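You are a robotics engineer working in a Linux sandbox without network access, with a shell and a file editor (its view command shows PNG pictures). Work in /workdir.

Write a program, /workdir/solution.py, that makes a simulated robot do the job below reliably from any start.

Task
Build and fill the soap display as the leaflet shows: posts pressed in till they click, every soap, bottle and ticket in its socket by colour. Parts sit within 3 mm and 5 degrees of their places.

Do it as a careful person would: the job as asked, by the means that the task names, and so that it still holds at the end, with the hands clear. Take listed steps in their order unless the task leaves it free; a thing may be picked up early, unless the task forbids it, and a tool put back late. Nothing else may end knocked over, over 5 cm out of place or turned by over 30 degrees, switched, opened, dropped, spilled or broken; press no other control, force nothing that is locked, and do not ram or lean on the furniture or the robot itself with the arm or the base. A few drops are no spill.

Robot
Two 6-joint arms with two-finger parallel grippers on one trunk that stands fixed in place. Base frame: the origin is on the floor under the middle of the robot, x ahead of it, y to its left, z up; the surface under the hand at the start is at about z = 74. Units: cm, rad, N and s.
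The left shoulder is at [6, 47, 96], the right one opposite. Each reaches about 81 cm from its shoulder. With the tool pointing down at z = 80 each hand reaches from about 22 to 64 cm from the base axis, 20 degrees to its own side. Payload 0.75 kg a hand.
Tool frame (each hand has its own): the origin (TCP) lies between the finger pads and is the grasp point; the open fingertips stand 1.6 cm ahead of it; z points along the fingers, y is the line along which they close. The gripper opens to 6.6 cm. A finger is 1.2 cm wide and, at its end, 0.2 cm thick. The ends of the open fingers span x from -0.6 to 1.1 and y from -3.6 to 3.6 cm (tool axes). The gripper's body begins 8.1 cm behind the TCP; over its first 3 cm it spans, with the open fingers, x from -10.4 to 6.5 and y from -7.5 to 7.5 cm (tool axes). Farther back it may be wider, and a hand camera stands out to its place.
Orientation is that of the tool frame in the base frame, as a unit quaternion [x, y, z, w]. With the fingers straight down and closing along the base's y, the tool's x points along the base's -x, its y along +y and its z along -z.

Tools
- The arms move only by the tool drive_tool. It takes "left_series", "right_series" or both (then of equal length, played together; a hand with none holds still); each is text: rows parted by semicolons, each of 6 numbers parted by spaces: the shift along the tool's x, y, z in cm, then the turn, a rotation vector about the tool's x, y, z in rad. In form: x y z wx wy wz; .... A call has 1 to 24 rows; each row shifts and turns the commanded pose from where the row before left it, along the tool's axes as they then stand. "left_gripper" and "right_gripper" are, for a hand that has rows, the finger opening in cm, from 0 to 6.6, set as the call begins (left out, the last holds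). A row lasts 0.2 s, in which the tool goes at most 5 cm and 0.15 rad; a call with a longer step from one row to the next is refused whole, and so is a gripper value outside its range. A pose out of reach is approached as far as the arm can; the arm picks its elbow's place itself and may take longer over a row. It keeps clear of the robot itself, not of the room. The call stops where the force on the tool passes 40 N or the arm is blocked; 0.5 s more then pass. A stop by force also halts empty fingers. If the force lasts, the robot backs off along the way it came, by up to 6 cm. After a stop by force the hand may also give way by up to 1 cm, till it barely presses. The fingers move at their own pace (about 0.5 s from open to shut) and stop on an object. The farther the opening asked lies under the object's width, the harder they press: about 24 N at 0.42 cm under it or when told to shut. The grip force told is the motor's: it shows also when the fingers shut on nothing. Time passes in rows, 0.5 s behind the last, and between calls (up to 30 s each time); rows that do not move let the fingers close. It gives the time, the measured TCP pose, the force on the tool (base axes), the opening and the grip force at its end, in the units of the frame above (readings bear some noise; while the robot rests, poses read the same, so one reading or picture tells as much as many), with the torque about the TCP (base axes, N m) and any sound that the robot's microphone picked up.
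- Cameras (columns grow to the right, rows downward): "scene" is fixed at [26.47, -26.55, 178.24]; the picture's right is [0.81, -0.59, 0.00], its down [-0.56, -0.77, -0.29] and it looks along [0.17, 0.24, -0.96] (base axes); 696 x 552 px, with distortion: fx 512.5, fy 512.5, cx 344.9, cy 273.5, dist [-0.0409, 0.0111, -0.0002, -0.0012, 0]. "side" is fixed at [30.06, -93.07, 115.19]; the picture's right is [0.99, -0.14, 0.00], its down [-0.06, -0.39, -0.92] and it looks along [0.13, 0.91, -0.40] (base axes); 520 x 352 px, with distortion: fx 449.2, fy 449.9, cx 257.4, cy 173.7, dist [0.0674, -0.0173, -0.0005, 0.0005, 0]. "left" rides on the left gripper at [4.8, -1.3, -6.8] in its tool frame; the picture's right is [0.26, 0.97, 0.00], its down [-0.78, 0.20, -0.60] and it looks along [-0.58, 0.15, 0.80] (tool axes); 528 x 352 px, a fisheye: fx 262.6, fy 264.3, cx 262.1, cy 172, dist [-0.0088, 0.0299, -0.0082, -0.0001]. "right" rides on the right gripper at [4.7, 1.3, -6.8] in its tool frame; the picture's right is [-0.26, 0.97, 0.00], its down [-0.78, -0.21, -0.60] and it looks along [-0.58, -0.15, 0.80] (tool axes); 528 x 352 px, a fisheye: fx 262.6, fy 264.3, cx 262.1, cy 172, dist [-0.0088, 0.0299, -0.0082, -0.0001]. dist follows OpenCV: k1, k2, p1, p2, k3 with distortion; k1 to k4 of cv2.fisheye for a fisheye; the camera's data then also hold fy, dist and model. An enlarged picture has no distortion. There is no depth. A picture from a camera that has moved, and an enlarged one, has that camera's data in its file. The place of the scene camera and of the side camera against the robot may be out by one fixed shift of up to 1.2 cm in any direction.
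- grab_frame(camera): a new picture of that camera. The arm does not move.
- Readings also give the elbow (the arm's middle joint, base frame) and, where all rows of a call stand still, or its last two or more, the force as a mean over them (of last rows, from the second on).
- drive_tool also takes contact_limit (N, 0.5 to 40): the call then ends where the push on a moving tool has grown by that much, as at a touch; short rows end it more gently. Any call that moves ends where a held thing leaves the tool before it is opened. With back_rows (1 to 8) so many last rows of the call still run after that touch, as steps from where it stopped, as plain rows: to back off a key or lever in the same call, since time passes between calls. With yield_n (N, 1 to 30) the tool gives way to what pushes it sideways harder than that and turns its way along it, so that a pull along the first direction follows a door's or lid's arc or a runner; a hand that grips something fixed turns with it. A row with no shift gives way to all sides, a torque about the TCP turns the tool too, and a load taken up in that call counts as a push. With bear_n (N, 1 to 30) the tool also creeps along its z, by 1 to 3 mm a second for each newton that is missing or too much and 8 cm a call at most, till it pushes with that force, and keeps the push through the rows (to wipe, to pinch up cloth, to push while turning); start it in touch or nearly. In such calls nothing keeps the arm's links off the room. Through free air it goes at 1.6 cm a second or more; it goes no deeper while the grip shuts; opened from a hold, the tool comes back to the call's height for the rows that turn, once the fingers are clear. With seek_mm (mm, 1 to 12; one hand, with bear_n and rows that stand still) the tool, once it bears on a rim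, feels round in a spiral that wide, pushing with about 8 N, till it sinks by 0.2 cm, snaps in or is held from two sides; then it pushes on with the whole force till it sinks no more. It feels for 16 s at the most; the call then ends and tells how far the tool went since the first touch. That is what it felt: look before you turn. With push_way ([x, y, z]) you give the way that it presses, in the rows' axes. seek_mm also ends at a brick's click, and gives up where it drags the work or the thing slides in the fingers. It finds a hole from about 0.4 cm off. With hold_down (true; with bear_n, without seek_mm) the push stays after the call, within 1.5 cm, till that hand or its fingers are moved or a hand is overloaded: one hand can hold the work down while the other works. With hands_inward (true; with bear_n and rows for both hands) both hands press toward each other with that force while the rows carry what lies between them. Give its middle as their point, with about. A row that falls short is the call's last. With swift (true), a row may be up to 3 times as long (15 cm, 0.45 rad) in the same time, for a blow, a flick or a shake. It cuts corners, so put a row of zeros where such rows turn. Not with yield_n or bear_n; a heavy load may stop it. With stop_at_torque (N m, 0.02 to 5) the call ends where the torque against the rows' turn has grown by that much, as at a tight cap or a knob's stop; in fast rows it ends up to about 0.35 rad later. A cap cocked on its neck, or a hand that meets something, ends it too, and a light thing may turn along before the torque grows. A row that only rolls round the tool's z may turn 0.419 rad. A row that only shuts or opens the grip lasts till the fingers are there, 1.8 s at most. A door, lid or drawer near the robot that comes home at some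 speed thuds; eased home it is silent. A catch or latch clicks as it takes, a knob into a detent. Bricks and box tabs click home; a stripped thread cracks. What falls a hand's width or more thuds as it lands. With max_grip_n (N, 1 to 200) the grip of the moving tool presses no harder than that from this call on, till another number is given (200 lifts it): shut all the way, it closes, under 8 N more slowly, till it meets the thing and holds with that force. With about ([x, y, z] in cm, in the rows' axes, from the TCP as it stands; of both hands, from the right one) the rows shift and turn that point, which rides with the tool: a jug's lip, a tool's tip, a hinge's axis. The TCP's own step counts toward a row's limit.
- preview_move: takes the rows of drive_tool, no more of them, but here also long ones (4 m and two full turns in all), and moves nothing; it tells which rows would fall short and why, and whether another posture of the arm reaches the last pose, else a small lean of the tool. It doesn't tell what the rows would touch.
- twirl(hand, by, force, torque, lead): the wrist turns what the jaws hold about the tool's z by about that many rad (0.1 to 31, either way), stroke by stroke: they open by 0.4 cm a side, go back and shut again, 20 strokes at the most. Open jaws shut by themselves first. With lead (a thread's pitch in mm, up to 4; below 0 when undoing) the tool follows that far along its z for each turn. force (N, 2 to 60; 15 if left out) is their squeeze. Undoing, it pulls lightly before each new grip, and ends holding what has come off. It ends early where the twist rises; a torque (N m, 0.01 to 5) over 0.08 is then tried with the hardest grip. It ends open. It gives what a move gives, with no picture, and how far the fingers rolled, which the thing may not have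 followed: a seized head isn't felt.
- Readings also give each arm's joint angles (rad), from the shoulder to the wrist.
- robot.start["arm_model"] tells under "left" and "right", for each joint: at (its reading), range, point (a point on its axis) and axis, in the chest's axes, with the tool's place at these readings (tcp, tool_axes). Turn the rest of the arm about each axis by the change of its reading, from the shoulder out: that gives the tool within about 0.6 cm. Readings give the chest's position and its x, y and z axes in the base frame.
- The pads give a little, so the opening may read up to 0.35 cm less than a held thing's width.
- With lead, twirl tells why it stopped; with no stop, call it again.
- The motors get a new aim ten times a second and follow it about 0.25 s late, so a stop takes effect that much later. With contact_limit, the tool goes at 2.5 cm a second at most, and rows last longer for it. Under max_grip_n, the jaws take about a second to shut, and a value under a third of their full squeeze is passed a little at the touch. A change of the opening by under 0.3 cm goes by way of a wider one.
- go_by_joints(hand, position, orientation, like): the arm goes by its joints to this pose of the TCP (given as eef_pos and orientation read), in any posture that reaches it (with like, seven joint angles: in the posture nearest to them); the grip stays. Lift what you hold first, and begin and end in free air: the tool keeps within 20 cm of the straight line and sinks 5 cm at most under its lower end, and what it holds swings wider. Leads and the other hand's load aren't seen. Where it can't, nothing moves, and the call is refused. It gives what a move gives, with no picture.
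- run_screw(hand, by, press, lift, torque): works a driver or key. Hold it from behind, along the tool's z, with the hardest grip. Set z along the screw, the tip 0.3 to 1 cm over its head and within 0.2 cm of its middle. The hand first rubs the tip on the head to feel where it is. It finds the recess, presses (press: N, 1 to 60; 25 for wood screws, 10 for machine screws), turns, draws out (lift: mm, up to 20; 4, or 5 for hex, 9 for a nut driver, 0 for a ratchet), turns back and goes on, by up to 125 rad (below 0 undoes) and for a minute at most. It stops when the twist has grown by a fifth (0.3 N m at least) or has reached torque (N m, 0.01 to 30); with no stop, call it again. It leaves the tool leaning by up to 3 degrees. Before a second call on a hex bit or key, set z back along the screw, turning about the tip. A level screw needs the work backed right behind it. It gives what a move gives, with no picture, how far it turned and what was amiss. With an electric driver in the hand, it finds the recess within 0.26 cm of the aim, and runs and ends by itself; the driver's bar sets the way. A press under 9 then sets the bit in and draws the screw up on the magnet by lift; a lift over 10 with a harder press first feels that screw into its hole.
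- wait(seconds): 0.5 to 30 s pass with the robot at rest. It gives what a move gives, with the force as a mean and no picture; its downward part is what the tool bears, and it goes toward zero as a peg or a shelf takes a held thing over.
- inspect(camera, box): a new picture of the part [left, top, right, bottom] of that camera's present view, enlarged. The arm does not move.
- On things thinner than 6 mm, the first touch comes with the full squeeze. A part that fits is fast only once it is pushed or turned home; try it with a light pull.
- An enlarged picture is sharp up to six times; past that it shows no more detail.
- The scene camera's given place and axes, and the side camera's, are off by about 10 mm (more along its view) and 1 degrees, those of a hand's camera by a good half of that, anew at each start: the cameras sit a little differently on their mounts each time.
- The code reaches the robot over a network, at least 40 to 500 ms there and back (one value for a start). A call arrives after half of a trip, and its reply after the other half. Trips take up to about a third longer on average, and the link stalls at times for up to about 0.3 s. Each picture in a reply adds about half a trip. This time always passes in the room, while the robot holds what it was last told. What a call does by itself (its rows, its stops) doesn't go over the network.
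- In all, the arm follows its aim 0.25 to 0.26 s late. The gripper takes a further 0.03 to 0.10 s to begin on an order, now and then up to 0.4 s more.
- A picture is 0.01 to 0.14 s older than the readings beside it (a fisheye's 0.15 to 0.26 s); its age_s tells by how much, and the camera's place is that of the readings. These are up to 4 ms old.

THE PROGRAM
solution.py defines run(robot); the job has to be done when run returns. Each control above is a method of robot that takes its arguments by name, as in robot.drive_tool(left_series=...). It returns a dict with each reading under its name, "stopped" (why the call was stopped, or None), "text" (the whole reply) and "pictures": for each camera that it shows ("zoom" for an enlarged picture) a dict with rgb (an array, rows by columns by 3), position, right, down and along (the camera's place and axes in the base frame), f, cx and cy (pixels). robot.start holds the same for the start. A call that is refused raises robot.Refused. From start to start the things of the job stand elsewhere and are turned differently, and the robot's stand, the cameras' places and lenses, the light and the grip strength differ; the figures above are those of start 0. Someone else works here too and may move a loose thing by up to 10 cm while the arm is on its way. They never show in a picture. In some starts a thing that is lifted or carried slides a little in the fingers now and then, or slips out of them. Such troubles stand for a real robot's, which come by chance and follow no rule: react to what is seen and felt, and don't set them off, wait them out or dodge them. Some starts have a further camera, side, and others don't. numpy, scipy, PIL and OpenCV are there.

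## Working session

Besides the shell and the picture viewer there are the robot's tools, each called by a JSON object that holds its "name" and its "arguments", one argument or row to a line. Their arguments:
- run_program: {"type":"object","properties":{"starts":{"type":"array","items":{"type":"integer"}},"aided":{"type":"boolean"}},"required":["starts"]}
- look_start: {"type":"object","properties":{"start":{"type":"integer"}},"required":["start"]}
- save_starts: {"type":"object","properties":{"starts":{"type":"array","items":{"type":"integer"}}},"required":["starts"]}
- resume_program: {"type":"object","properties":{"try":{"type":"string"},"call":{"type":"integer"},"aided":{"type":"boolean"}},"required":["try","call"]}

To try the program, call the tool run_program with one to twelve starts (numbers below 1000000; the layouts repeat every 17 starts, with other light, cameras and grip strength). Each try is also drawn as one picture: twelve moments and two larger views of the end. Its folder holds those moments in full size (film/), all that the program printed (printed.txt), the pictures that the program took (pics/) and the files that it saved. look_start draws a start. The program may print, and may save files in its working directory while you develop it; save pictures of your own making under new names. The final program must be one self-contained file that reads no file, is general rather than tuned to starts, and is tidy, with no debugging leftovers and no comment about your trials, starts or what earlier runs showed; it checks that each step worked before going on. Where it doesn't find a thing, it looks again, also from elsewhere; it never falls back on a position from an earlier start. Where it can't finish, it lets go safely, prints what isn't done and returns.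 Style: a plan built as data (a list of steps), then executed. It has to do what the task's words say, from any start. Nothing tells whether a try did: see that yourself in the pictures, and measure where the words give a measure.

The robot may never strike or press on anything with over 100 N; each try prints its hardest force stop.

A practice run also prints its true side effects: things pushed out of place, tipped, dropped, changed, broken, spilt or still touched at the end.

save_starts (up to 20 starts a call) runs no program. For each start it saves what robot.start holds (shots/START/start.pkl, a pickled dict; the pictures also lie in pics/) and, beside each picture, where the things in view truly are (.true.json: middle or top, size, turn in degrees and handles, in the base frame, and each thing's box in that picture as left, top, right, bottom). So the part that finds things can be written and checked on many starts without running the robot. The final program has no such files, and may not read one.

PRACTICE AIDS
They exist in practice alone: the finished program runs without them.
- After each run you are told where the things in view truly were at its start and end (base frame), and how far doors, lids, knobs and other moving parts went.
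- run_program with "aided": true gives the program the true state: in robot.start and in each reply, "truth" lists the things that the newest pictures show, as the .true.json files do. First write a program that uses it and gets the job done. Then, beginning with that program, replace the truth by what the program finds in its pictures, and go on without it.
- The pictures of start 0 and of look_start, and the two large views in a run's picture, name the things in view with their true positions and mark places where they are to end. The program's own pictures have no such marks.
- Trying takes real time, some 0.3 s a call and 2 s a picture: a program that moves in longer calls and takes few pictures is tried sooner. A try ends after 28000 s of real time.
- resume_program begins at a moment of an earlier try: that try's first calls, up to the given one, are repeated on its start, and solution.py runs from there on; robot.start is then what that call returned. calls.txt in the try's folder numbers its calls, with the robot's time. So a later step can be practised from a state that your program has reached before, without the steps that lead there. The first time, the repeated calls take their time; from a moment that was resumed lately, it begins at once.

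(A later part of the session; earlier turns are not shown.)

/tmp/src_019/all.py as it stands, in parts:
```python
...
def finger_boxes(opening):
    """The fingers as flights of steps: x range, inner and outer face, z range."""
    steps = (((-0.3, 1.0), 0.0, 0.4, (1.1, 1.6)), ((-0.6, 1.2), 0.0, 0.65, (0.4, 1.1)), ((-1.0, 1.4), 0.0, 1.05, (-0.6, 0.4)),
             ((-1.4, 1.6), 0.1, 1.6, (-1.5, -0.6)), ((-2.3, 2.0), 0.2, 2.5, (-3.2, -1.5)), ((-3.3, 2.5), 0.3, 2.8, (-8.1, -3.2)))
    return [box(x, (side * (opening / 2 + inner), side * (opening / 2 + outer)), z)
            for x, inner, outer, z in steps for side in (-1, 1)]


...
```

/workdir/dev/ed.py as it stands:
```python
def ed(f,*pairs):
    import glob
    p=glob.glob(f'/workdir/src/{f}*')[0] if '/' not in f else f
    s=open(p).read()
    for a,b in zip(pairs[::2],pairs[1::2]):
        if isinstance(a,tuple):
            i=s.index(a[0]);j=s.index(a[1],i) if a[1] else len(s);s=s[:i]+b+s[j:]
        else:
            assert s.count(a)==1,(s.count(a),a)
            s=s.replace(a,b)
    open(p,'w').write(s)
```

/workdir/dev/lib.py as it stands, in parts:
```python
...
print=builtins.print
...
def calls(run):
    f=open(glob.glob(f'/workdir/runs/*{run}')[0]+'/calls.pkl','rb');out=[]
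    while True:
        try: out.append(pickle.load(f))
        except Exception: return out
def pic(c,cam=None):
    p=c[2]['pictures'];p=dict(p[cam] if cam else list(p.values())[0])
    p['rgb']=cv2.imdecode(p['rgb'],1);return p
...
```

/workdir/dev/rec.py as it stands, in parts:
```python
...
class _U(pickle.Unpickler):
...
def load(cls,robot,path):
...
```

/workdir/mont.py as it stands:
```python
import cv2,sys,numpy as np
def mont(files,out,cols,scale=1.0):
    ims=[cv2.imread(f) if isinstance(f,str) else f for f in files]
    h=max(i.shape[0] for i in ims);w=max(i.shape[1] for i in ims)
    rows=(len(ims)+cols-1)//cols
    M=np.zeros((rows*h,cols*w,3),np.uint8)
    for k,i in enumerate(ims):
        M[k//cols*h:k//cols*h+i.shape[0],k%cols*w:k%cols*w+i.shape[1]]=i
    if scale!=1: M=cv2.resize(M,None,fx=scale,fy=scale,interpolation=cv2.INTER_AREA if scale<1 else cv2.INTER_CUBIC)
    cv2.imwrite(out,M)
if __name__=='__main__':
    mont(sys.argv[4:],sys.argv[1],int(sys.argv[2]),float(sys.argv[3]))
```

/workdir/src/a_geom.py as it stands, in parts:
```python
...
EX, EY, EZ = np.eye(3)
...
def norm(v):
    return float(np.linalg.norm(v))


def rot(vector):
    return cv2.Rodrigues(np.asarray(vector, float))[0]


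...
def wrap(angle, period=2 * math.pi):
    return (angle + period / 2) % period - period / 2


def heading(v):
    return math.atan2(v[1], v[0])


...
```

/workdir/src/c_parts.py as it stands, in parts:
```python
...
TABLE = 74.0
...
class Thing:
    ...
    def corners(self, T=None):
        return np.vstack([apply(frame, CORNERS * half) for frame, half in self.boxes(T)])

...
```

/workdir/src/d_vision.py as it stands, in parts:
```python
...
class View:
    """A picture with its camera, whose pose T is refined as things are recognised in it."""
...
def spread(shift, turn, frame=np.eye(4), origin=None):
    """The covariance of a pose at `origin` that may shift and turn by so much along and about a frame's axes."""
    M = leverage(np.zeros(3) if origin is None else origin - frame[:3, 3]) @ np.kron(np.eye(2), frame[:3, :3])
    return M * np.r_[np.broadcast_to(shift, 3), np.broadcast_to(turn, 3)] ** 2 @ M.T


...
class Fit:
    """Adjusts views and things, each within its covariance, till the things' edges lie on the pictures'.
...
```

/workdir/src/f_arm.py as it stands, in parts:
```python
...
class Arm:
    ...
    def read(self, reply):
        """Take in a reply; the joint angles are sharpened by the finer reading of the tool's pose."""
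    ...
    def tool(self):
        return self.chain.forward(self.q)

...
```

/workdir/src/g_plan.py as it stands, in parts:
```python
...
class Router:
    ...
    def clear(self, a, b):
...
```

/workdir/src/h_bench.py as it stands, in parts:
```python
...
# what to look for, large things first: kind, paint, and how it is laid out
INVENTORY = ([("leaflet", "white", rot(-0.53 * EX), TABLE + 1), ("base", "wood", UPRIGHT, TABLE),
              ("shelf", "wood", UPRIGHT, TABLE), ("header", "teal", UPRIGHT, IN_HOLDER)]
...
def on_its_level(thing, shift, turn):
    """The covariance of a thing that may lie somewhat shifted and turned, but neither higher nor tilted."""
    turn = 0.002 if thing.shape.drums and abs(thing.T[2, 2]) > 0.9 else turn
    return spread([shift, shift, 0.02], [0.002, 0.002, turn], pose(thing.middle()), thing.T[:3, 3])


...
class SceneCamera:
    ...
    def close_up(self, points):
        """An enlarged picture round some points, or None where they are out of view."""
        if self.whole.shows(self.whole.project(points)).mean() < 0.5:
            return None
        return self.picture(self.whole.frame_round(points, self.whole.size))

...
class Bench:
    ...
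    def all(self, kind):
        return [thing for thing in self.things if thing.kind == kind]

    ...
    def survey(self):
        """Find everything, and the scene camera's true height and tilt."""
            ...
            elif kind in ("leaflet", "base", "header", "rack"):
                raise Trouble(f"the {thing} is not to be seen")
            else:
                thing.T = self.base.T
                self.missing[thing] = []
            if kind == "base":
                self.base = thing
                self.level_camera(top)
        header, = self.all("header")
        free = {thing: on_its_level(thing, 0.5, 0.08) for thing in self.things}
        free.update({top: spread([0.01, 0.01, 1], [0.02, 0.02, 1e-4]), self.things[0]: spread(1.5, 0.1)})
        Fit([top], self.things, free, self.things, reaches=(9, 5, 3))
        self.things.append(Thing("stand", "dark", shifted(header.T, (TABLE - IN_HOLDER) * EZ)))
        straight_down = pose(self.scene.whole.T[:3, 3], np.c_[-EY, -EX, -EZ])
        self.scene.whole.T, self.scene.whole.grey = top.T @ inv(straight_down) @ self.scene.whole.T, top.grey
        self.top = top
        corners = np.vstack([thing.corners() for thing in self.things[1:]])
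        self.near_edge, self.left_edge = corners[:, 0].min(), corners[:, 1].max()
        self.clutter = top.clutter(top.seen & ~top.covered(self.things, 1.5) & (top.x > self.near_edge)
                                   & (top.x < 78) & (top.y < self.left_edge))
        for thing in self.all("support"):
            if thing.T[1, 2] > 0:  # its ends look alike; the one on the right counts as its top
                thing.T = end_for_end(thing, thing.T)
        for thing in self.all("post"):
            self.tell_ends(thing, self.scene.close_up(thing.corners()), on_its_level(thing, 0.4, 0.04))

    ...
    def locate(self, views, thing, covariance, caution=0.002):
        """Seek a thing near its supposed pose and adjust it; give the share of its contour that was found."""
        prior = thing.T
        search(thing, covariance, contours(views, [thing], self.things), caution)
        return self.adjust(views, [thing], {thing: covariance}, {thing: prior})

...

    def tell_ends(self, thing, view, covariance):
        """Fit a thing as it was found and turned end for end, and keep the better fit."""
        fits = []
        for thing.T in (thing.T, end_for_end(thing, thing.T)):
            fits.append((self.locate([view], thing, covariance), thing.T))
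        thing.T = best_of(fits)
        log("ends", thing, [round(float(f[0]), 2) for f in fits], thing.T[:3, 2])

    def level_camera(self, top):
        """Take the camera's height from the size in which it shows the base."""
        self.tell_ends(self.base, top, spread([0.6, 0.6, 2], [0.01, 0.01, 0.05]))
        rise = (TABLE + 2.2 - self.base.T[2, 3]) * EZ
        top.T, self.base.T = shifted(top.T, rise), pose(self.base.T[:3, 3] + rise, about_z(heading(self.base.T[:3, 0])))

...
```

View /workdir/v/a.png

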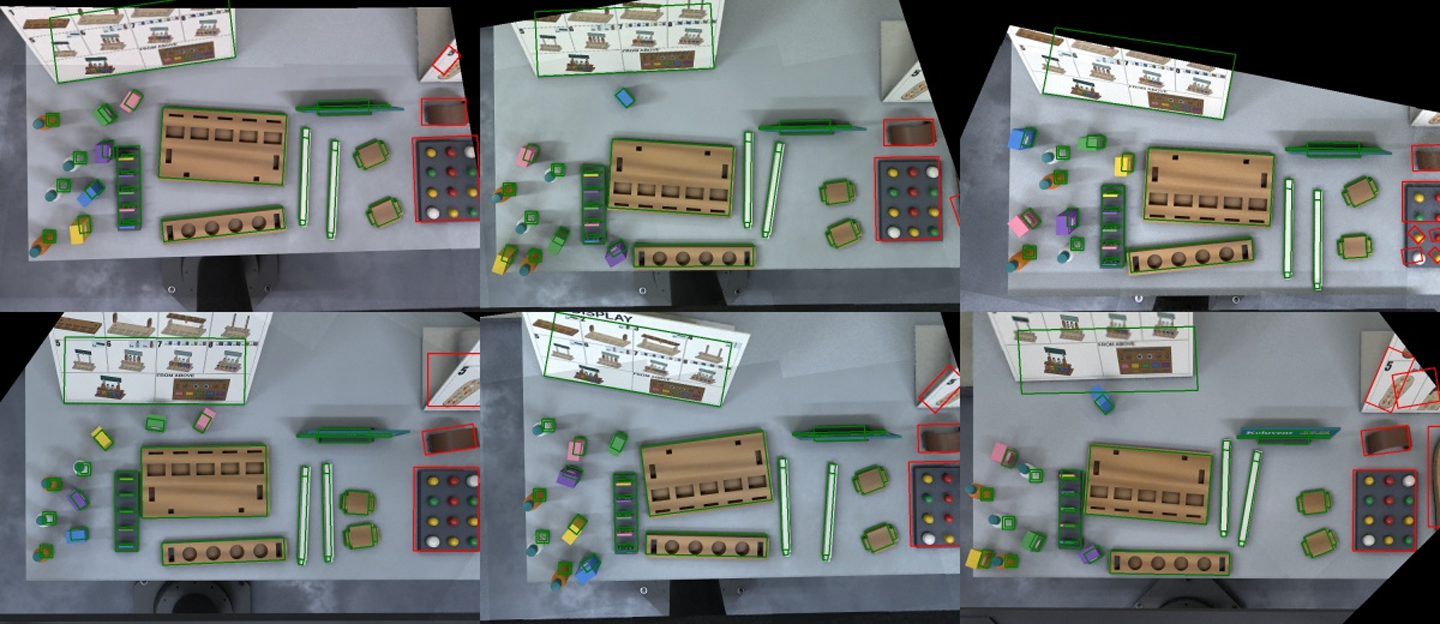

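```bash
cd /workdir && cat > /tmp/t.py <<'EOF'
exec(open('/workdir/dev/lib.py').read())
R=pickle.load(open('/tmp/survey.pkl','rb'))
for run,sc,th,x in sorted(R,key=lambda r:int(r[0][-3:])%17):
    L=th[0][2];K=[T for k,p,T in th if k=='rack'][0];B=[T[:2,3] for k,p,T in th if k=='bottle']
    print(run[-3:],int(run[-3:])%17,(L[:3,3]-[*K[:2,3],0]).round(1),'yaw %.2f tilt %.2f'%(heading(L[:3,0]),math.acos(L[2,2])),'rack',K[:2,3].round(0),'%.2f'%wrap(heading(K[:3,0]),math.pi),'mind %.1f'%min(norm(a-b) for a,b in itertools.combinations(B,2)),[round(s[2],2) for k,p,s in sc if (k,p)==('bottle','orange')][0],[np.round(s[:2],2).tolist() for k,p,s in sc if (k,p)==('bottle','orange')][1])
EOF
python3 /tmp/t.py
```

```text
170 0 [29.1 -1.9 75.1] yaw -1.45 tilt 0.55 rack [38. 11.] -0.00 mind 5.9 0.66 [0.66, 0.26]
187 0 [29.1 -2.3 75. ] yaw -1.46 tilt 0.49 rack [41. 13.] 0.00 mind 6.0 0.72 [0.72, 0.27]
204 0 [29.6 -1.8 73.8] yaw -1.42 tilt 0.49 rack [40. 14.] 0.03 mind 6.0 0.52 [0.52, 0.24]
221 0 [29.5 -2.4 74.8] yaw -1.46 tilt 0.50 rack [41. 12.] -0.02 mind 6.0 0.66 [0.66, 0.26]
171 1 [27.1 -1.1 74.7] yaw -1.56 tilt 0.55 rack [44. 12.] 0.01 mind 8.1 0.24 [0.59, 0.24]
188 1 [27.2 -1.7 75.2] yaw -1.58 tilt 0.54 rack [45. 12.] -0.00 mind 8.2 0.25 [0.57, 0.25]
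205 1 [25.9 -1.6 73.9] yaw -1.59 tilt 0.54 rack [46. 13.] -0.00 mind 8.1 0.25 [0.61, 0.25]
222 1 [27.8 -0.3 72.7] yaw -1.56 tilt 0.52 rack [46. 12.] 0.00 mind 8.1 0.69 [0.69, 0.26]
172 2 [ 27.4 -14.8  75.5] yaw -1.36 tilt 0.55 rack [41. 21.] -0.08 mind 6.4 0.68 [0.69, 0.26]
206 2 [ 27.5 -14.5  74.6] yaw -1.37 tilt 0.51 rack [40. 22.] -0.03 mind 6.4 0.67 [0.71, 0.67]
223 2 [ 26.8 -14.4  74.7] yaw -1.41 tilt 0.50 rack [40. 21.] -0.04 mind 6.3 0.65 [0.68, 0.23]
173 3 [30.3 -0.1 74.7] yaw -1.65 tilt 0.53 rack [41. 16.] -0.00 mind 6.9 0.23 [0.55, 0.23]
190 3 [30.3 -0.2 73.9] yaw -1.67 tilt 0.49 rack [41. 17.] -0.00 mind 6.9 0.25 [0.57, 0.25]
224 3 [30.2 -0.3 74.7] yaw -1.60 tilt 0.52 rack [39. 17.] 0.00 mind 6.8 0.26 [0.55, 0.26]
174 4 [30.4 -3.2 74. ] yaw -1.52 tilt 0.50 rack [39. 19.] 0.00 mind 7.2 0.57 [0.64, 0.57]
208 4 [30.3 -3.8 73.5] yaw -1.55 tilt 0.55 rack [40. 17.] -0.05 mind 7.1 0.61 [0.61, 0.21]
225 4 [30.3 -3.6 74.5] yaw -1.54 tilt 0.50 rack [41. 17.] -0.00 mind 7.1 0.68 [0.7, 0.68]
175 5 [32.3 -5.7 75.4] yaw -1.57 tilt 0.54 rack [42. 16.] 0.01 mind 7.6 0.27 [0.63, 0.27]
192 5 [32.3 -5.7 75.5] yaw -1.57 tilt 0.53 rack [40. 16.] 0.01 mind 7.5 0.25 [0.58, 0.25]
209 5 [32.3 -6.4 75.3] yaw -1.58 tilt 0.54 rack [41. 17.] -0.01 mind 7.6 0.26 [0.58, 0.26]
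226 5 [32.3 -6.5 75. ] yaw -1.58 tilt 0.55 rack [40. 17.] -0.01 mind 7.6 0.24 [0.6, 0.24]
176 6 [29.8 -2.6 75.1] yaw -1.49 tilt 0.53 rack [40. 18.] 0.00 mind 9.1 0.25 [0.56, 0.25]
210 6 [29.5 -2.6 75.2] yaw -1.46 tilt 0.53 rack [41. 16.] 0.01 mind 9.1 0.25 [0.62, 0.25]
177 7 [31.1 -7.1 74.2] yaw -1.51 tilt 0.51 rack [39. 26.] 0.02 mind 8.5 0.32 [0.7, 0.32]
194 7 [27.8 -9.1 75.4] yaw -1.55 tilt 0.53 rack [42. 27.] -0.03 mind 8.5 0.25 [0.63, 0.25]
228 7 [31.3 -7.7 72.9] yaw -1.53 tilt 0.54 rack [39. 26.] 0.01 mind 8.5 0.23 [0.56, 0.23]
178 8 [28.4 -1.6 75.2] yaw -1.74 tilt 0.53 rack [40. 19.] 0.02 mind 9.1 0.26 [0.62, 0.26]
212 8 [28.1 -2.5 75.2] yaw -1.77 tilt 0.55 rack [40. 17.] -0.01 mind 9.1 0.26 [0.59, 0.26]
179 9 [27.7 -7.9 75. ] yaw -1.34 tilt 0.55 rack [40. 23.] 0.00 mind 6.6 0.32 [0.65, 0.27]
196 9 [28.3 -8.2 75.7] yaw -1.35 tilt 0.52 rack [41. 20.] 0.01 mind 6.7 0.26 [0.67, 0.24]
180 10 [25.5 -2.3 75.7] yaw -1.53 tilt 0.51 rack [42. 18.] -0.00 mind 10.3 0.25 [0.57, 0.25]
214 10 [25.2 -2.6 75.8] yaw -1.60 tilt 0.53 rack [42. 17.] -0.05 mind 10.3 0.27 [0.67, 0.27]
198 11 [28.8 -3.  75.5] yaw -1.59 tilt 0.47 rack [44. 17.] -0.02 mind 9.4 0.26 [0.63, 0.26]
215 11 [29.4 -1.3 75.4] yaw -1.57 tilt 0.53 rack [44. 19.] -0.02 mind 9.4 0.27 [0.64, 0.27]
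199 12 [23.  -6.6 74.8] yaw -1.61 tilt 0.54 rack [39. 24.] 0.01 mind 7.9 0.66 [0.68, 0.66]
216 12 [25.1 -6.4 75.3] yaw -1.58 tilt 0.54 rack [41. 23.] 0.01 mind 7.8 0.25 [0.48, 0.25]
200 13 [27.5 -4.3 75. ] yaw -1.44 tilt 0.55 rack [43. 23.] -0.00 mind 7.4 0.24 [0.51, 0.24]
217 13 [26.8 -4.1 74.9] yaw -1.43 tilt 0.54 rack [44. 22.] 0.02 mind 7.5 0.24 [0.6, 0.24]
184 14 [24.9 -7.7 74.6] yaw -1.51 tilt 0.52 rack [41. 18.] 0.00 mind 7.7 0.26 [0.58, 0.26]
201 14 [24.  -7.8 75.3] yaw -1.46 tilt 0.51 rack [41. 17.] -0.00 mind 7.7 0.24 [0.58, 0.24]
218 14 [23.1 -9.3 74.8] yaw -1.43 tilt 0.56 rack [40. 16.] -0.05 mind 7.7 0.27 [0.71, 0.27]
202 15 [29.9 -9.9 75.1] yaw -1.68 tilt 0.53 rack [46. 11.] -0.01 mind 6.6 0.26 [0.63, 0.26]
219 15 [28.7 -9.5 75.3] yaw -1.58 tilt 0.50 rack [47. 12.] 0.00 mind 6.6 0.24 [0.55, 0.24]
186 16 [27.4 -4.6 75.1] yaw -1.72 tilt 0.54 rack [35. 16.] -0.01 mind 5.6 0.6 [0.62, 0.6]
203 16 [27.2 -3.4 75. ] yaw -1.69 tilt 0.54 rack [33. 13.] 0.02 mind 5.6 0.37 [0.61, 0.37]
220 16 [27.  -4.2 75.3] yaw -1.71 tilt 0.53 rack [36. 12.] 0.00 mind 5.6 0.24 [0.62, 0.24]
```

```bash
cd /workdir && cat > /tmp/p.py <<'EOF'
exec(open('/workdir/dev/ed.py').read())
ed('h_','''        header, = self.all("header")
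        free =''','''        (header,), (leaflet,) = self.all("header"), self.all("leaflet")
        self.locate([top], leaflet, on_its_level(leaflet, 2.0, 0.06))
        free =''',
'self.things[0]: spread(1.5, 0.1)','leaflet: spread(0.5, 0.03)',
'for thing in self.things[1:]])','for thing in self.things if thing is not leaflet])',
'rot(-0.53 * EX), TABLE + 1)','rot(-0.53 * EX), TABLE + 1.2)',
'''            self.tell_ends(thing, self.scene.close_up(thing.corners()), on_its_level(thing, 0.4, 0.04))''',
'''            self.tell_ends(thing, [self.scene.close_up(thing.corners()) or top], on_its_level(thing, 0.4, 0.04))''',
'def tell_ends(self, thing, view, covariance)','def tell_ends(self, thing, views, covariance)',
'fits.append((self.locate([view], thing, covariance), thing.T))','fits.append((self.locate(views, thing, covariance), thing.T))',
'self.tell_ends(self.base, top,','self.tell_ends(self.base, [top],')
EOF
python3 /tmp/p.py; cat src/f_arm.py
```

```text
# ---------------------------------------------------------------- one arm

class Trouble(Exception):
    """A step did not go as it should."""


class NoWay(Trouble):
    """An arm cannot get to where it should."""


def line(A, B, pace):
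    """Poses from A (left out) to B, `pace` cm apart at most."""
    step = gap(A, B)
    count = max(1, math.ceil(max(norm(step[:3]) / pace, norm(step[3:]) / min(0.1, 0.06 * pace))))
    return [nudged(A, step * (i + 1) / count) for i in range(count)]


class Arm:
    """Moves one arm by true tool poses, allowing for its calibration, its sag and its joints' friction."""

    SAG = np.array([0, 2.4, 1.9, 16, 8, 35]) / 1000  # rad for each N m of weight
    GIVE = np.array([5, 3.6, 2.6, 15, 9, 35]) / 1000  # rad for each N m that a joint exerts
    STICK = np.array([3.5, 0, 4.5, 2.5, 2.5, 3.5]) / 1000  # rad by which a moving joint trails
    STICK_BY_LOAD = np.array([0, 1.4, 0, 0, 0, 0]) / 1000
    PARKED = np.array([-0.9, 0, 1.5, 0, 1.5, 0])

    def __init__(self, robot, side):
        self.robot, self.side = robot, side
        start = robot.start
        chest = pose(start["chest position"], np.transpose(start["chest axes"]))
        self.chain = self.nominal = Chain(start["arm_model"][side], chest)
        self.sounds = ""
        self.read(start)
        self.aim = self.nominal.forward(self.q)
        self.lens = View(start["pictures"][side])
        self.mount = self.nominal_mount = inv(self.aim) @ self.lens.T
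        self.held = self.in_hand = self.as_taken = None

    def __repr__(self):
        return f"{self.side} arm"

    def read(self, reply):
        """Take in a reply; the joint angles are sharpened by the finer reading of the tool's pose."""
        values = {key[len(self.side) + 1:]: value for key, value in reply.items() if key.startswith(self.side)}
        T = pose(values["eef_pos"], Rotation.from_quat(values["orientation"]).as_matrix())
        q = np.array(values["joint angles"], float)[JOINTS]
        weights = np.repeat([0.07, 0.7], 3)
        J = self.nominal.jacobian(q) * weights[:, None]
        self.q = q + np.linalg.solve(J.T @ J + np.eye(6), J.T @ (weights * gap(self.nominal.forward(q), T)))
        self.opening, self.force = values["gripper_width"], np.array(values["ft_force"], float)
        self.sounds += reply.get("heard") or ""
        self.rested = False

    def heard(self, reply):
        """Take in the reply to a move, and object if the move was cut short or the load is gone."""
        self.read(reply)
        thing, short = self.held, any("out of reach" in key for key in reply)
        if reply.get("stopped") or short:
            self.aim = self.nominal.forward(self.q if reply.get("stopped") else self.lead(self.q, 0))
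        if thing:
            thing.T = self.tool() @ self.in_hand
            if self.opening < 0.25:
                self.held = None
                raise Trouble(f"the {thing} has slipped out of the fingers")
        if reply.get("stopped"):
            raise Trouble(f"the {self} was stopped ({reply['stopped']})")
        if short:
            raise Trouble(f"the {self} fell short")

    def tool(self):
        return self.chain.forward(self.q)

    def parked(self):
        return np.abs(self.q - self.PARKED).max() < 0.1

    def boxes(self, q=None):
        upper, fore, tool = self.chain.frames(self.q if q is None else q)
        parts = [(upper, UPPER_ARM_BOX), (fore, FOREARM_BOX)] + [(tool, b) for b in hand_boxes(self.opening)]
        return [(frame @ T, half) for frame, (T, half) in parts]

    def body_room(self, q, cap=1.0):
        """How much nearer to its body the robot, which goes by its readings, would let the hand come."""
        local, halves = stacked(finger_hulls(5.0) + PALM_BOXES + [CAMERA_BOX])
        return clearance(self.nominal.forward(q)[..., None, :, :] @ local, halves, stacked([BEAM_BOX, *PEDESTAL_BOXES]), cap + 1) - 1

    def camera(self, q, errors):
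        return self.nominal.with_errors(errors).forward(q) @ self.nominal_mount @ nudged(np.eye(4), errors[12:])

    def calibrate(self, postures, cameras):
        """Find the errors of joints, mounting and camera from the camera poses seen in some postures."""
        def misfit(errors):
            return np.r_[(gap(self.camera(postures, errors), cameras) / SIGHTING).ravel(), errors / ARM_ERRORS]
        errors = least_squares(misfit, np.zeros(18), x_scale=ARM_ERRORS, loss="soft_l1").x
        errors = least_squares(misfit, errors, x_scale=ARM_ERRORS, loss="cauchy", f_scale=4).x
        self.chain, self.mount = self.nominal.with_errors(errors), self.nominal_mount @ nudged(np.eye(4), errors[12:])

    def view(self, points=None):
        """A picture by the hand's camera, enlarged round some points if these are given."""
        if not self.rested:
            self.heard(self.robot.wait(seconds=0.5))
            self.rested = True
        if points is None:
            picture = self.robot.grab_frame(camera=self.side)["pictures"][self.side]
        else:
            self.lens.T = self.tool() @ self.mount
            picture = self.robot.inspect(camera=self.side, box=self.lens.frame_round(points, self.lens.size.min()))["pictures"]["zoom"]
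        view = View(picture, self.lens.grey)
        view.T = self.tool() @ self.mount
        view.hidden_by = [(self.tool() @ T, half) for T, half in finger_boxes(self.opening)]
        return view

    def lead(self, q, way):
        """The command under which the joints, moving along `way`, come to rest at q."""
        weight = self.nominal.weight(q)
        return q - self.SAG * weight + (self.STICK + self.STICK_BY_LOAD * np.abs(weight)) * np.tanh(way / 0.002)

    def swing(self, q):
        """Go straight through joint space."""
        command = self.lead(q, q - self.q)
        aim = self.nominal.forward(command)
        try:
            self.heard(self.robot.go_by_joints(
                hand=self.side, position=aim[:3, 3].tolist(), like=np.insert(command, 2, 0).tolist(),
                orientation=Rotation.from_matrix(aim[:3, :3]).as_quat().tolist()))
            self.aim = aim
        except self.robot.Refused as why:
            log("refused swing", self.q, q, why)
            steps = np.linspace(self.lead(self.q, q - self.q), command, 2 + int(np.abs(q - self.q).max() / 0.07))
            self.drive(self.nominal.forward(steps[1:]))
        if np.abs(self.q - q).max() > 0.3:
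            raise Trouble(f"the {self} did not get to its posture")

    def drive(self, aims, opening=None, **options):
        """Send commanded poses as rows."""
        if opening is not None:
            options[f"{self.side}_gripper"] = float(np.clip(opening, 0, 6.6))
        rows = []
        for aim in aims:
            for part in line(self.aim, aim, 4.8):
                rows.append(" ".join(f"{v:.6f}" for v in gap(np.eye(4), inv(self.aim) @ part)))
                self.aim = part
        for first in range(0, len(rows), 24):
            self.heard(self.robot.drive_tool(**{f"{self.side}_series": ";".join(rows[first:first + 24])}, **options))

    def glide(self, poses, rest=True, push=0, **options):
        """Pass through tool poses, one each row, pressing down with `push` N; at rest the command eases off."""
        q, commands = self.q, []
        for T in poses:
            q, before = self.chain.nearest(T, q), q
            commands.append(self.lead(q, q - before) - push / 100 * self.GIVE * self.chain.jacobian(q)[2])
        if rest:
            commands += [commands[-1], self.lead(q, 0)]
        self.drive(self.nominal.forward(np.array(commands)), **options)

    def move(self, T, pace=2.0, **options):
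        self.glide(line(self.tool(), T, pace), **options)

    def settle(self, T, within, tries=3):
        for _ in range(tries):
            if norm(gap(self.tool(), T)[:3]) < within:
                return
            self.move(T)

    def grip(self, opening, **options):
        self.drive([self.aim] * 2, opening, **options)


ARM_ERRORS = np.array([0.02] * 3 + [0.07] * 3 + [1.8] * 3 + [0.02] * 3 + [0.8] * 3 + [0.012] * 3)
SIGHTING = np.repeat([0.06, 0.002], 3)
```

```bash
cd /workdir && cat > /tmp/t.py <<'EOF'
import os;os.environ['OMP_NUM_THREADS']=os.environ['OPENBLAS_NUM_THREADS']='1'
exec(open('/workdir/dev/lib.py').read())
from multiprocessing import Pool
LOG=[]
def log(*a): LOG.append(a)
def one(d):
    LOG.clear()
    w=load(Job,None,d+'/state_cal.pkl');n=_U(open(d+'/state_cal.pkl','rb')).load()[0]
    f=open(d+'/calls.pkl','rb');V=[];b=w.bench
    marks=[t for t in b.things if t.kind in ("base", "shelf", "support", "header", "soap")]
    for i in range(n):
        c=pickle.load(f)
        if c[0]=='wait':
            for a in w.arms: a.read(c[2])
        if c[0]=='grab_frame' and c[1]['camera'] in('left','right'):
            a=w.arms[c[1]['camera']=='right'];v=View(pic(c),a.lens.grey);v.T=a.tool()@a.mount
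            v.hidden_by=[(a.tool() @ T, half) for T, half in finger_boxes(a.opening)]
            Fit([v],marks,{v:spread(.1,.003)},b.things);V.append(v)
    t=time.time()
    for p in b.all('post'): b.tell_ends(p,V,on_its_level(p,.2,.02))
    return d[-3:],[l[2] for l in LOG if l[0]=='ends'],round(time.time()-t)
with Pool(2) as P:
    for r in P.imap(one,sorted(glob.glob('runs/02[01]_*'))): print(r)
EOF
python3 /tmp/t.py
```

```text
('190', [[0.83, 0.79], [0.8, 0.75]], 1)
('194', [[0.8, 0.76], [0.81, 0.77]], 1)
('200', [[0.85, 0.8], [0.84, 0.81]], 1)
('204', [[0.87, 0.83], [0.85, 0.81]], 1)
('205', [[0.81, 0.77], [0.83, 0.77]], 1)
('206', [[0.83, 0.76], [0.79, 0.76]], 1)
('208', [[0.85, 0.82], [0.81, 0.77]], 1)
('209', [[0.87, 0.81], [0.83, 0.79]], 1)
('210', [[0.86, 0.84], [0.88, 0.86]], 1)
('212', [[0.86, 0.82], [0.82, 0.78]], 1)
('214', [[0.81, 0.78], [0.78, 0.77]], 1)
('215', [[0.83, 0.78], [0.77, 0.72]], 1)
('216', [[0.83, 0.79], [0.76, 0.74]], 1)
('217', [[0.79, 0.76], [0.8, 0.76]], 1)
('218', [[0.83, 0.8], [0.83, 0.81]], 1)
('219', [[0.82, 0.78], [0.77, 0.74]], 1)
('220', [[0.76, 0.72], [0.73, 0.7]], 1)
('221', [[0.83, 0.79], [0.81, 0.78]], 1)
('222', [[0.81, 0.77], [0.78, 0.75]], 1)
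('223', [[0.82, 0.78], [0.82, 0.79]], 1)
('224', [[0.8, 0.76], [0.78, 0.74]], 1)
('225', [[0.8, 0.76], [0.78, 0.74]], 1)
('226', [[0.83, 0.79], [0.82, 0.79]], 1)
('228', [[0.86, 0.82], [0.82, 0.75]], 1)
```

```bash
cd /workdir && cat src/g_plan.py src/l_handle.py
```

```text
# ---------------------------------------------------------------- choosing grips and paths

PAD = np.array([0.35, 0, 1.1])  # where the fingers touch, in the tool's frame
Grip = namedtuple("Grip", "T width cost")  # the tool's pose in the part's frame
Stance = namedtuple("Stance", "cost hold q")  # hold: the grip's T, turned by one of the part's symmetries

# for each kind: the axis along which the fingers close, the width there, the places to touch (x, y and z values, the
# best first), how far the hand may lean (degrees), and a cost
HOLDS = {
    "base": [(EY, 3.92, (COLUMNS[::2], [-6.24], [-0.3]), 50, 0), (EX, 1.22, ([-13.9, 13.9], [SOAP_ROW], [-0.3]), 20, 0)],
    "support": [(EY, 5.2, ([-0.45, 0.45], [0], [3.0, 3.8, 4.6]), 130, 0), (EY, 3.2, ([-0.45, 0.45], [0], [6.4]), 110, 3),
                (EZ, 5.5, ([-0.45, 0.45], [-2.5, 2.5], [2.75]), 180, 3), (EX, 1.2, ([0], [-1, 0, 1], [3.8]), 130, 0)],
    "shelf": [(EY, 5.2, ([0], [0], [0.9, 1.2]), 80, 0), (EY, 5.2, ([-2.5, 2.5], [0], [0.9, 1.2]), 80, 2)],
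    "post": [(EX, 1.6, ([0], [-0.3, 0.3], [10.5, 12, 14]), 130, 0), (EY, 1.4, ([-0.3, 0.3], [0], [10.5, 12, 14]), 130, 0)],
    "header": [(EY, 0.6, ([0], [0], [4.8, 5.7]), 90, 0), (EY, 0.6, ([-2.5, 2.5], [0], [4.8, 5.7]), 90, 2)],
    "bottle": [(EX, 3.2, ([0], [0], [3.6, 4.4, 5.2]), 110, 0), (EX, 3.2, ([0], [0], [2.8]), 160, 4)],
    "soap": [(EX, 4.0, ([0], [-0.45, 0, 0.45], [4.4, 5.0, 5.5]), 110, 0), (EY, 2.6, ([0], [0], [4.4, 5.2]), 110, 0),
             (EX, 4.0, ([0], [-0.3, 0.3], [2.8]), 180, 4), (EY, 2.6, ([-0.6, 0.6], [0], [2.8]), 180, 4)],
    "ticket": [(EX, 3.3, ([0], [0], [2.2, 2.6]), 110, 0), (EY, 0.5, ([0], [0], [2.2, 2.6]), 110, 0),
               (EX, 3.3, ([0], [-0.55, 0.55], [2.3]), 140, 4), (EZ, 3.4, ([0], [-0.55, 0.55], [1.7]), 140, 4)],
}
LIFT, SLIP = 4.0, 2.0  # a part is raised by the one, and may slide down in the fingers by the other
SPREAD_TO_TAKE, SPREAD_TO_LEAVE = 1.5, 0.6


def grips_for(kind):
    grips, own = [], stacked(Thing(kind, None, np.eye(4)).boxes())
    for axis, width, places, lean, cost in HOLDS[kind]:
        for *point, sign, angle in itertools.product(*places, (1, -1), np.radians(np.arange(-lean, lean + 1, 10))):
            y, z = sign * axis, rot(axis * angle) @ (EX if axis[2] else -EZ)
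            R = np.c_[np.cross(y, z), y, z]
            grips.append(Grip(pose(point - R @ PAD, R), width, cost + 2 * (point[2] - places[2][0]) / own[1][0, 2]))
    grips = Grip(*map(np.array, zip(*grips)))
    palm, halves = stacked(PALM_BOXES + [CAMERA_BOX])
    return pick_row(grips, clearance(grips.T[:, None] @ palm, halves, own) > 0.4)


def pick_row(table, index):
    return type(table)(*(column[index] for column in table))


GRIPS = {kind: grips_for(kind) for kind in HOLDS}


def symmetries(kind):
    return pose(R=about_z(np.arange(0, 6.2, {"bottle": math.pi / 9, "base": 2 * math.pi}.get(kind, math.pi))))


def backed_off(T, by):
    return T @ pose(-by * EZ)


def stand_off(T, by=4.5):
    """A tool pose on the way to or from a grip: the last stretch is vertical, the one before runs along the fingers."""
    return shifted(backed_off(T, by), 1.2 * EZ)


def effort(chain, T):
    """The strain of working at tool poses, with room to lift and to back off, and the better posture for each."""
    q = chain.postures(T)
    cost = chain.strain(q)
    for other in (shifted(T, LIFT * EZ), stand_off(T)):
        beside = chain.postures(other)
        cost = cost + 0.3 * chain.strain(beside) + np.where(np.abs(beside - q).max(-1) < 0.9, 0, np.inf)
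    better = cost.argmin(-1)[..., None]
    return np.take_along_axis(cost, better, -1)[..., 0], np.take_along_axis(q, better[..., None], -2)[..., 0, :]


def crowding(T, openings, obstacles):
    """The cost of the hand's nearness to obstacles at tool poses and on its ways in and out."""
    cost = np.zeros(len(T))
    for opening in np.unique(openings):
        fingers, palm = finger_boxes(min(opening, 6.6)), PALM_BOXES + [CAMERA_BOX]
        for (local, halves), least, ample in ((stacked(palm), 0.3, 2.0), (stacked(fingers), 0.1, 0.7)):
            room = np.where((openings == opening) & np.isfinite(cost), ample, 0)
            for at in (T, stand_off(T), shifted(T, LIFT * EZ), stand_off(T, 1.5)):
                open_ = room > least
                if open_.any():
                    room[open_] = np.minimum(room[open_], clearance(at[open_, None] @ local, halves, obstacles, ample))
            cost += np.where(openings == opening, np.where(room > least, 2 * excess(room, ample, least), np.inf), 0)
    return cost


def stances(arm, kind, T, grips, spread_, obstacles):
    """For each grip, the best way in which an arm can hold a part that lies at T."""
    holds = symmetries(kind)[:, None] @ grips.T
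    cost, q = effort(arm.chain, T @ holds)
    ok = np.isfinite(cost) & ((T @ holds)[..., 2, 2] < 0.2)
    cost[~ok] = np.inf
    cost[ok] += crowding(T @ holds[ok], np.broadcast_to(grips.width + spread_, ok.shape)[ok], obstacles)
    ok = np.isfinite(cost)
    if ok.any():
        room = clearance(arm.chain.frames(q[ok])[1][:, None] @ FOREARM_BOX[0], FOREARM_BOX[1], obstacles)
        body = np.minimum(arm.body_room(q[ok]), arm.body_room(arm.chain.postures(stand_off(T @ holds[ok]))).min(-1))
        cost[ok] += np.where((room > 1.0) & (body > 0.6), excess(room, 3.0, 1.5), np.inf)
    best, each = cost.argmin(0), np.arange(cost.shape[1])
    return Stance(cost[best, each], holds[best, each], q[best, each])


class Router:
    """Finds joint-space ways for an arm, and what it holds, round obstacles."""

    SWEEP = np.array([70, 70, 50, 25, 25, 14])  # cm that the arm's parts move for a rad of each joint

    def __init__(self, arm, obstacles, margin):
        self.arm, self.chain, self.obstacles, self.margin = arm, arm.chain, obstacles, margin
        load = [b for slip in (0, SLIP) if arm.held for b in arm.held.boxes(shifted(arm.in_hand, -slip * arm.tool()[2, :3]))]
        self.local, halves = stacked(finger_hulls(arm.opening) + PALM_BOXES + [CAMERA_BOX] + load)
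        self.halves = np.vstack([UPPER_ARM_BOX[1], FOREARM_BOX[1], halves])

    def rooms(self, q):
        """For each posture, the room round each part of the arm and its load, and that to the robot's body."""
        upper, fore, tool = (frame[:, None] for frame in self.chain.frames(q))
        poses, cap = np.concatenate([upper @ UPPER_ARM_BOX[0], fore @ FOREARM_BOX[0], tool @ self.local], 1), self.margin + 0.1
        return np.c_[clearance(poses[:, :, None], self.halves[:, None], self.obstacles, cap), self.arm.body_room(q, cap)]

    def room(self, q):
        return self.rooms(q).min(1)

    def gate(self, q):
        """The nearest posture in the open to which a straight way leads from q: upward, back along the fingers or between."""
        T, best = self.chain.forward(q), (-np.inf, q)
        for way in unit([EZ, EZ - T[:3, 2], 0.1 * EZ - T[:3, 2]]):
            ray = [q]
            for far in range(1, 14):
                ray.append(self.chain.nearest(shifted(T, far * way), ray[-1]))
            ray = np.array(ray)
            rooms = self.rooms(ray)
            safe = np.all(rooms > np.minimum(rooms[0] - 0.2, 1.2), axis=1) & (self.chain.room(ray) > min(0.08, self.chain.room(q)))
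            safe &= np.abs(np.diff(ray, axis=0, prepend=ray[:1])).max(1) < 0.2
            for far in range(1 + np.cumprod(safe[1:]).sum()):
                best = max(best, (rooms[far].min() + rooms[far].mean() - 0.04 * far, ray[far]), key=lambda pair: pair[0])
        return best[1]

    def clear(self, a, b):
        q = np.linspace(a, b, 3 + int(norm((b - a) * self.SWEEP) / 1.5))
        tcp = self.chain.forward(q)[:, :3, 3]
        if np.linalg.norm(tcp - np.linspace(tcp[0], tcp[-1], len(q)), axis=1).max() > 16 or \
                tcp[:, 2].min() < min(tcp[0, 2], tcp[-1, 2]) - 3.5:
            return False
        needed = self.margin
        for end, rooms in self.ends:
            needed = np.minimum(needed, rooms - 0.3 + 0.1 * np.linalg.norm((q - end) * self.SWEEP, axis=1, keepdims=True))
        return all(np.all(self.rooms(q[first::3]) >= needed[first::3]) for first in range(3))

    def stops(self, start, goal, count, random):
        """Postures to pass through: above and behind both ends, and between them."""
        ends = np.array([start, goal])[random.integers(2, size=count)]
        T = self.chain.forward(ends)
        T = shifted(T, random.uniform(0, 20, (count, 1)) * EZ - random.uniform(0, 12, (count, 1)) * T[:, :3, 2]
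                    + random.uniform(0, 0.25, (count, 1)) * (self.chain.root[:3, 3] - T[:, :3, 3]) * [1, 1, 0])
        near = np.array([self.chain.nearest(*pair) for pair in zip(T, ends)])
        between = near + random.uniform(0, 1, (count, 1)) * (near[::-1] - near) + random.normal(size=(count, 6)) * 8 / self.SWEEP
        q = np.vstack([near, between])
        q = q[(self.chain.room(q) > 0.08) & (np.abs(q[:, 4]) > 0.15)]
        return q[self.room(q) > self.margin] if len(q) else q

    def route(self, start, goal):
        """The postures of a short way: the shortest path through random stops, its legs checked only when used."""
        self.ends = list(zip((start, goal), self.rooms(np.array([start, goal]))))
        if self.clear(start, goal):
            return [goal]
        for count in (30, 120):
            nodes = np.vstack([start, goal, self.stops(start, goal, count, np.random.default_rng(count))])
            lengths = np.linalg.norm((nodes[:, None] - nodes) * self.SWEEP, axis=2) + 20
            checked = set()
            for _ in range(12 * count):
                distance, before = dijkstra(lengths, indices=0, return_predecessors=True)
                if np.isinf(distance[1]):
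                    break
                path = [1]
                while path[0]:
                    path.insert(0, before[path[0]])
                for leg in zip(path, path[1:]):
                    if leg not in checked and not self.clear(*nodes[list(leg)]):
                        lengths[leg] = lengths[leg[::-1]] = np.inf
                        break
                    checked.add(leg)
                else:
                    return list(nodes[path[1:]])
        return None


# ---------------------------------------------------------------- taking, seating and sliding

# how a part may have moved in the fingers: by how much it sank, and the spread of its shift and of its turn
SLIPS = ((0, 0.15, 0.03), (0.7, 0.8, 0.12), (1.6, 0.8, 0.3), (3.2, 0.8, 0.12))


def pinched(in_hand, hold):
    """A part's pose in the hand, centred between the fingers and flat against them as in a hold."""
    slip = gap(np.eye(4), pose(-PAD) @ in_hand @ hold @ pose(PAD)) * (1, 0, 1, 0, 1, 0)
    return nudged(pose(PAD), slip) @ pose(-PAD) @ inv(hold)


class Handler(Watcher):
    def reach_for(self, arm, thing, hold, q, width):
        """Bring the fingers round a thing and shut them."""
        self.travel(arm, arm.chain.nearest(stand_off(thing.T @ hold), q), opening=width + SPREAD_TO_TAKE)
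        self.sight(arm, thing)
        flat = np.ptp(thing.corners()[:, 2]) < 0.8  # then the fingertips have to touch down beside it
        T = shifted(thing.T @ hold, -0.15 * flat * EZ)
        try:
            arm.glide(line(arm.tool(), stand_off(T, 0), 1.0) + [stand_off(T, 0)] + line(stand_off(T, 0), T, 0.6))
            arm.settle(T, 0.25)
            if norm(gap(arm.tool(), T)[:3]) > 0.45:
                raise Trouble(f"the fingers do not get round the {thing}")
            arm.grip(0)
            log("  shut", gap(arm.tool(), T)[:3].round(2), arm.opening, width)
            if not max(width - 0.55, 0.1) < arm.opening < width + 0.3:
                raise Trouble(f"the fingers did not close on the {thing} as they should")
        except Trouble:
            self.let_go(arm, thing)
            raise

    def let_go(self, arm, thing):
        """Open the fingers as far as the neighbours allow, and back off."""
        T, obstacles, width = arm.tool(), stacked(self.bench.standing(but=[thing, self.bench.base])), arm.opening + 0.2
        for spread_ in (1.5, 1.1, 0.8, SPREAD_TO_LEAVE):
            local, halves = stacked(finger_boxes(width + spread_))
            if clearance(T @ local, halves, obstacles) > 0.25:
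                break
        arm.held = None
        arm.grip(width + spread_)
        arm.glide(line(T, stand_off(T, 0), 0.6) + line(stand_off(T, 0), stand_off(T), 1.0), rest=False)

    def gauge(self, move):
        """Find how the part lies in the hand, and where it is to go."""
        arm, thing = move.arm, move.thing
        views, was = self.views_of(thing, arm), arm.in_hand
        taken, thing.T = (arm.tool() @ pinched(T, move.put.hold) for T in (arm.as_taken, arm.in_hand))
        pad, half = arm.tool() @ pose(PAD), thing.shape.blocks[0][1]
        slips = [(taken, *SLIPS[0][1:])] + [(shifted(thing.T, -drop * EZ), shift, turn) for drop, shift, turn in SLIPS
                                            if drop < max(thing.corners()[:, 2].max() - pad[2, 3], 1)]
        if half.max() > 9:
            slips += [(shifted(thing.T, far * thing.T[:3, half.argmax()]), 0.8, 0.06) for far in (2, -2, 4.5, -4.5)]
        guesses = [(T, spread([shift, 0.05, shift], [0.015, turn, 0.015], pad, T[:3, 3])) for T, shift, turn in slips]
        if move.step:
            sighting = self.measure(views, thing, guesses, move.step)
        else:
            share = self.bench.locate(views, thing, self.likeliest(views, thing, guesses)[1])
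            sighting = Sighting(thing.T, move.goal, share)
        if sighting.share > 0.3:
            arm.in_hand = inv(arm.tool()) @ sighting.T
        thing.T = arm.tool() @ arm.in_hand
        log("  gauge", sighting.share, "pad", apply(inv(arm.in_hand), PAD).round(2), "turn", gap(was, arm.in_hand)[3:].round(2),
            "off", gap(np.eye(4), inv(sighting.seat) @ thing.T).round(2), arm.opening)
        return sighting

    def hover(self, arm, T, bias):
        """Lower the part to a pose till the readings put it well in line; give the bias that its commands need."""
        for again in range(5):
            arm.glide([nudged(shifted(T, height * EZ), bias) @ inv(arm.in_hand) for height in (0.7, 0.7, 0.35, 0)], rest=False)
            off = gap(T, arm.held.T)
            log("   hover", off.round(2), arm.force.round(0))
            if norm(off[:2]) + abs(off[5]) * arm.held.shape.blocks[0][1][0] < 0.1 + 0.02 * again:
                break
            bias = np.clip(bias - 0.7 * off, -0.4, 0.4)
        return bias

    def sink(self, arm, seat, rim, bias):
        """Lower the part by short steps till it rests, pushing harder once it is below the rim; give its height."""
        push, off, trace, kind = 0, gap(seat, arm.held.T), [], arm.held.kind
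        for _ in range(int(off[2] / 0.2) + 12):
            aim, before = np.r_[0.5 * off[:2], off[2] - 0.45, 0, 0, 0], off[2]
            if kind == "header":  # nothing guides it along its length
                aim[:3] -= seat[:3, 0] * (seat[:3, 0] @ off[:3])
            arm.glide([nudged(seat, aim + bias) @ inv(arm.in_hand)], rest=False, push=push)
            off = gap(seat, arm.held.T)
            trace.append("%.2f %.2f %.2f %.0f|" % (*off[:3], arm.force[2]))
            inside = off[2] < rim - 0.25
            limit = 16 if inside and rim > 1 and kind == "post" else 0 if off[2] < 0.25 else 8 if inside else 4
            push += 4 * (before - off[2] < 0.12)
            if push > limit or off[2] < -1.2 or "snap" in arm.sounds:
                break
        log("   sink", *trace, arm.sounds)
        arm.glide([arm.tool()], rest=False)
        return off[2]

    def place(self, move):
        """Carry the held part over its goal and lower it, trying round about till it is felt and seen to be home."""
        arm, thing, step = move.arm, move.thing, move.step
        depth, bias, misses = step.depth if step else HOLDER_DEPTHS.get(thing.kind, 0), np.zeros(6), 0
        arm.move(shifted(arm.tool(), LIFT * EZ), 1.0, rest=False)
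        self.travel(arm, arm.chain.nearest(shifted(move.goal, (depth + 2.4) * EZ) @ inv(arm.in_hand), move.put.q))
        for attempt in range(20 if depth else 4):
            if step and attempt % 4 == 0:
                self.bring_observer(move, afresh=attempt > 0)
            seat = self.gauge(move).seat
            local, halves = stacked(hand_boxes(arm.opening))
            if step and clearance(seat @ inv(arm.in_hand) @ local, halves, stacked(self.bench.obstacles(but=[thing]))) < -0.4:
                raise Trouble(f"the {thing} has shifted too far in the fingers")
            astray = 0.08 * math.sqrt(misses) * (attempt % 4 > 0 and misses > 1)
            aim = shifted(seat, astray * about_z(2.4 * attempt)[:, 0])
            bias = self.hover(arm, shifted(aim, (depth + 0.3) * EZ), bias) if depth else bias
            height = self.sink(arm, aim, depth + 0.07 * min(misses, 3), bias)
            if "snap" in arm.sounds or height < 0.6 and not step:
                return
            misses += 1
            if height < 0.4 and thing.kind != "post":
                sighting, misses = self.gauge(move), 0
                if sighting.share > 0.3 and sits(sighting, step):
                    return
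            arm.move(shifted(arm.tool(), max(depth + 1.4 - height, 1.0) * EZ), 1.0, rest=False)
        raise Trouble(f"the {thing} does not go home")

    def put_back(self, move):
        """Return the held part to where it was taken; failing that, lower it till it rests where it is."""
        arm = move.arm
        try:
            self.place(move)
        except Trouble:
            if arm.held:
                self.sink(arm, move.thing.resting(move.thing.T[:3, :3], move.thing.middle()), 0, np.zeros(6))

    def bring_observer(self, move, *postures, afresh=False):
        arm, T = move.arm, move.goal @ move.put.hold
        at_work = [arm.chain.nearest(tool, move.put.q) for tool in (shifted(T, 2.5 * EZ), T, stand_off(T), shifted(T, 7 * EZ))]
        self.watch(self.other(arm), move.thing, move.goal, at_work + list(postures), afresh)

    def carry(self, move):
        arm, thing, step = move.arm, move.thing, move.step
        log("=== carry", thing, step and step.seat, arm, move.cost, "pad", apply(move.put.hold, PAD).round(1), "dir", move.put.hold[:3, 2].round(1))
        if step:
            self.bring_observer(move, move.take.q)
        self.reach_for(arm, thing, move.take.hold, move.take.q, move.width)
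        back = move._replace(goal=thing.T @ move.take.hold @ inv(move.put.hold), put=move.take._replace(hold=move.put.hold), step=None)
        arm.held = thing
        arm.in_hand = arm.as_taken = pinched(inv(arm.tool()) @ back.goal, move.put.hold)
        try:
            self.place(move)
        except Trouble as trouble:
            log("  while placing:", trouble)
            if "snap" not in arm.sounds:
                if arm.held:
                    self.put_back(back)
                raise
        finally:
            if arm.held:
                self.let_go(arm, thing)
        if step:
            self.bench.seated[thing] = pose(step.seat)
            self.bench.follow_base()
            if not self.check_seated(self.views_of(thing, arm), thing, step):
                raise Trouble(f"the {thing} does not seem to sit right")
        else:
            thing.T = thing.resting(squared_up(thing.T[:3, :3]), thing.middle(), thing.corners(move.goal)[:, 2].min())
            self.sight(arm, thing)

    def slide(self, stroke):
        """Grip a wall of the base and draw it along a path, leading by as much as the soft arm falls behind."""
        arm, base, grip = stroke.arm, self.bench.base, stroke.grip
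        log("=== slide", arm, apply(grip.T, PAD).round(1), gap(stroke.path[0], stroke.path[-1])[[0, 1, 5]])
        self.park(self.other(arm))
        self.reach_for(arm, base, grip.T, stroke.q, grip.width)
        hold, lead, aboard = inv(base.T) @ arm.tool(), np.zeros(3), self.bench.aboard()
        tools = base.T @ inv(stroke.path[0]) @ stroke.path @ hold
        marks = [*range(0, len(tools) - 1, 3), len(tools) - 1, len(tools) - 1]
        try:
            for a, b in zip(marks, marks[1:]):
                arm.glide([shifted(T, lead) for T in line(tools[a], tools[b], 0.9)], rest=False)
                behind = gap(arm.tool() @ pose(PAD), tools[b] @ pose(PAD))
                log("   behind", behind.round(2), arm.force.round(0), arm.opening)
                lead += 0.7 * behind[:3]
                if norm(lead) > 5 or arm.opening < grip.width - 0.8:
                    break
            arm.glide([arm.tool()])
        finally:
            R = about_z(heading((arm.tool() @ inv(hold))[:3, 0]))
            base.T = pose(np.r_[(apply(arm.tool(), PAD) - R @ apply(hold, PAD))[:2], base.T[2, 3]], R)
            self.bench.follow_base(aboard)
            self.let_go(arm, base)
        views, felt = [arm.view(), self.bench.scene.close_up(base.corners())], base.T
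        views[1].hidden_by = arm.boxes()
        self.bench.locate_display(views[1:], 1.0, 0.12)
        share = self.bench.locate_display(views, 0.2, 0.025)
        self.bench.follow_base(aboard)
        log("  slid: to plan", gap(stroke.path[-1], base.T)[[0, 1, 5]], "to felt", gap(felt, base.T)[[0, 1, 5]], share)
        if share < 0.45:
            raise Trouble("the base is not where the hand left it")
```

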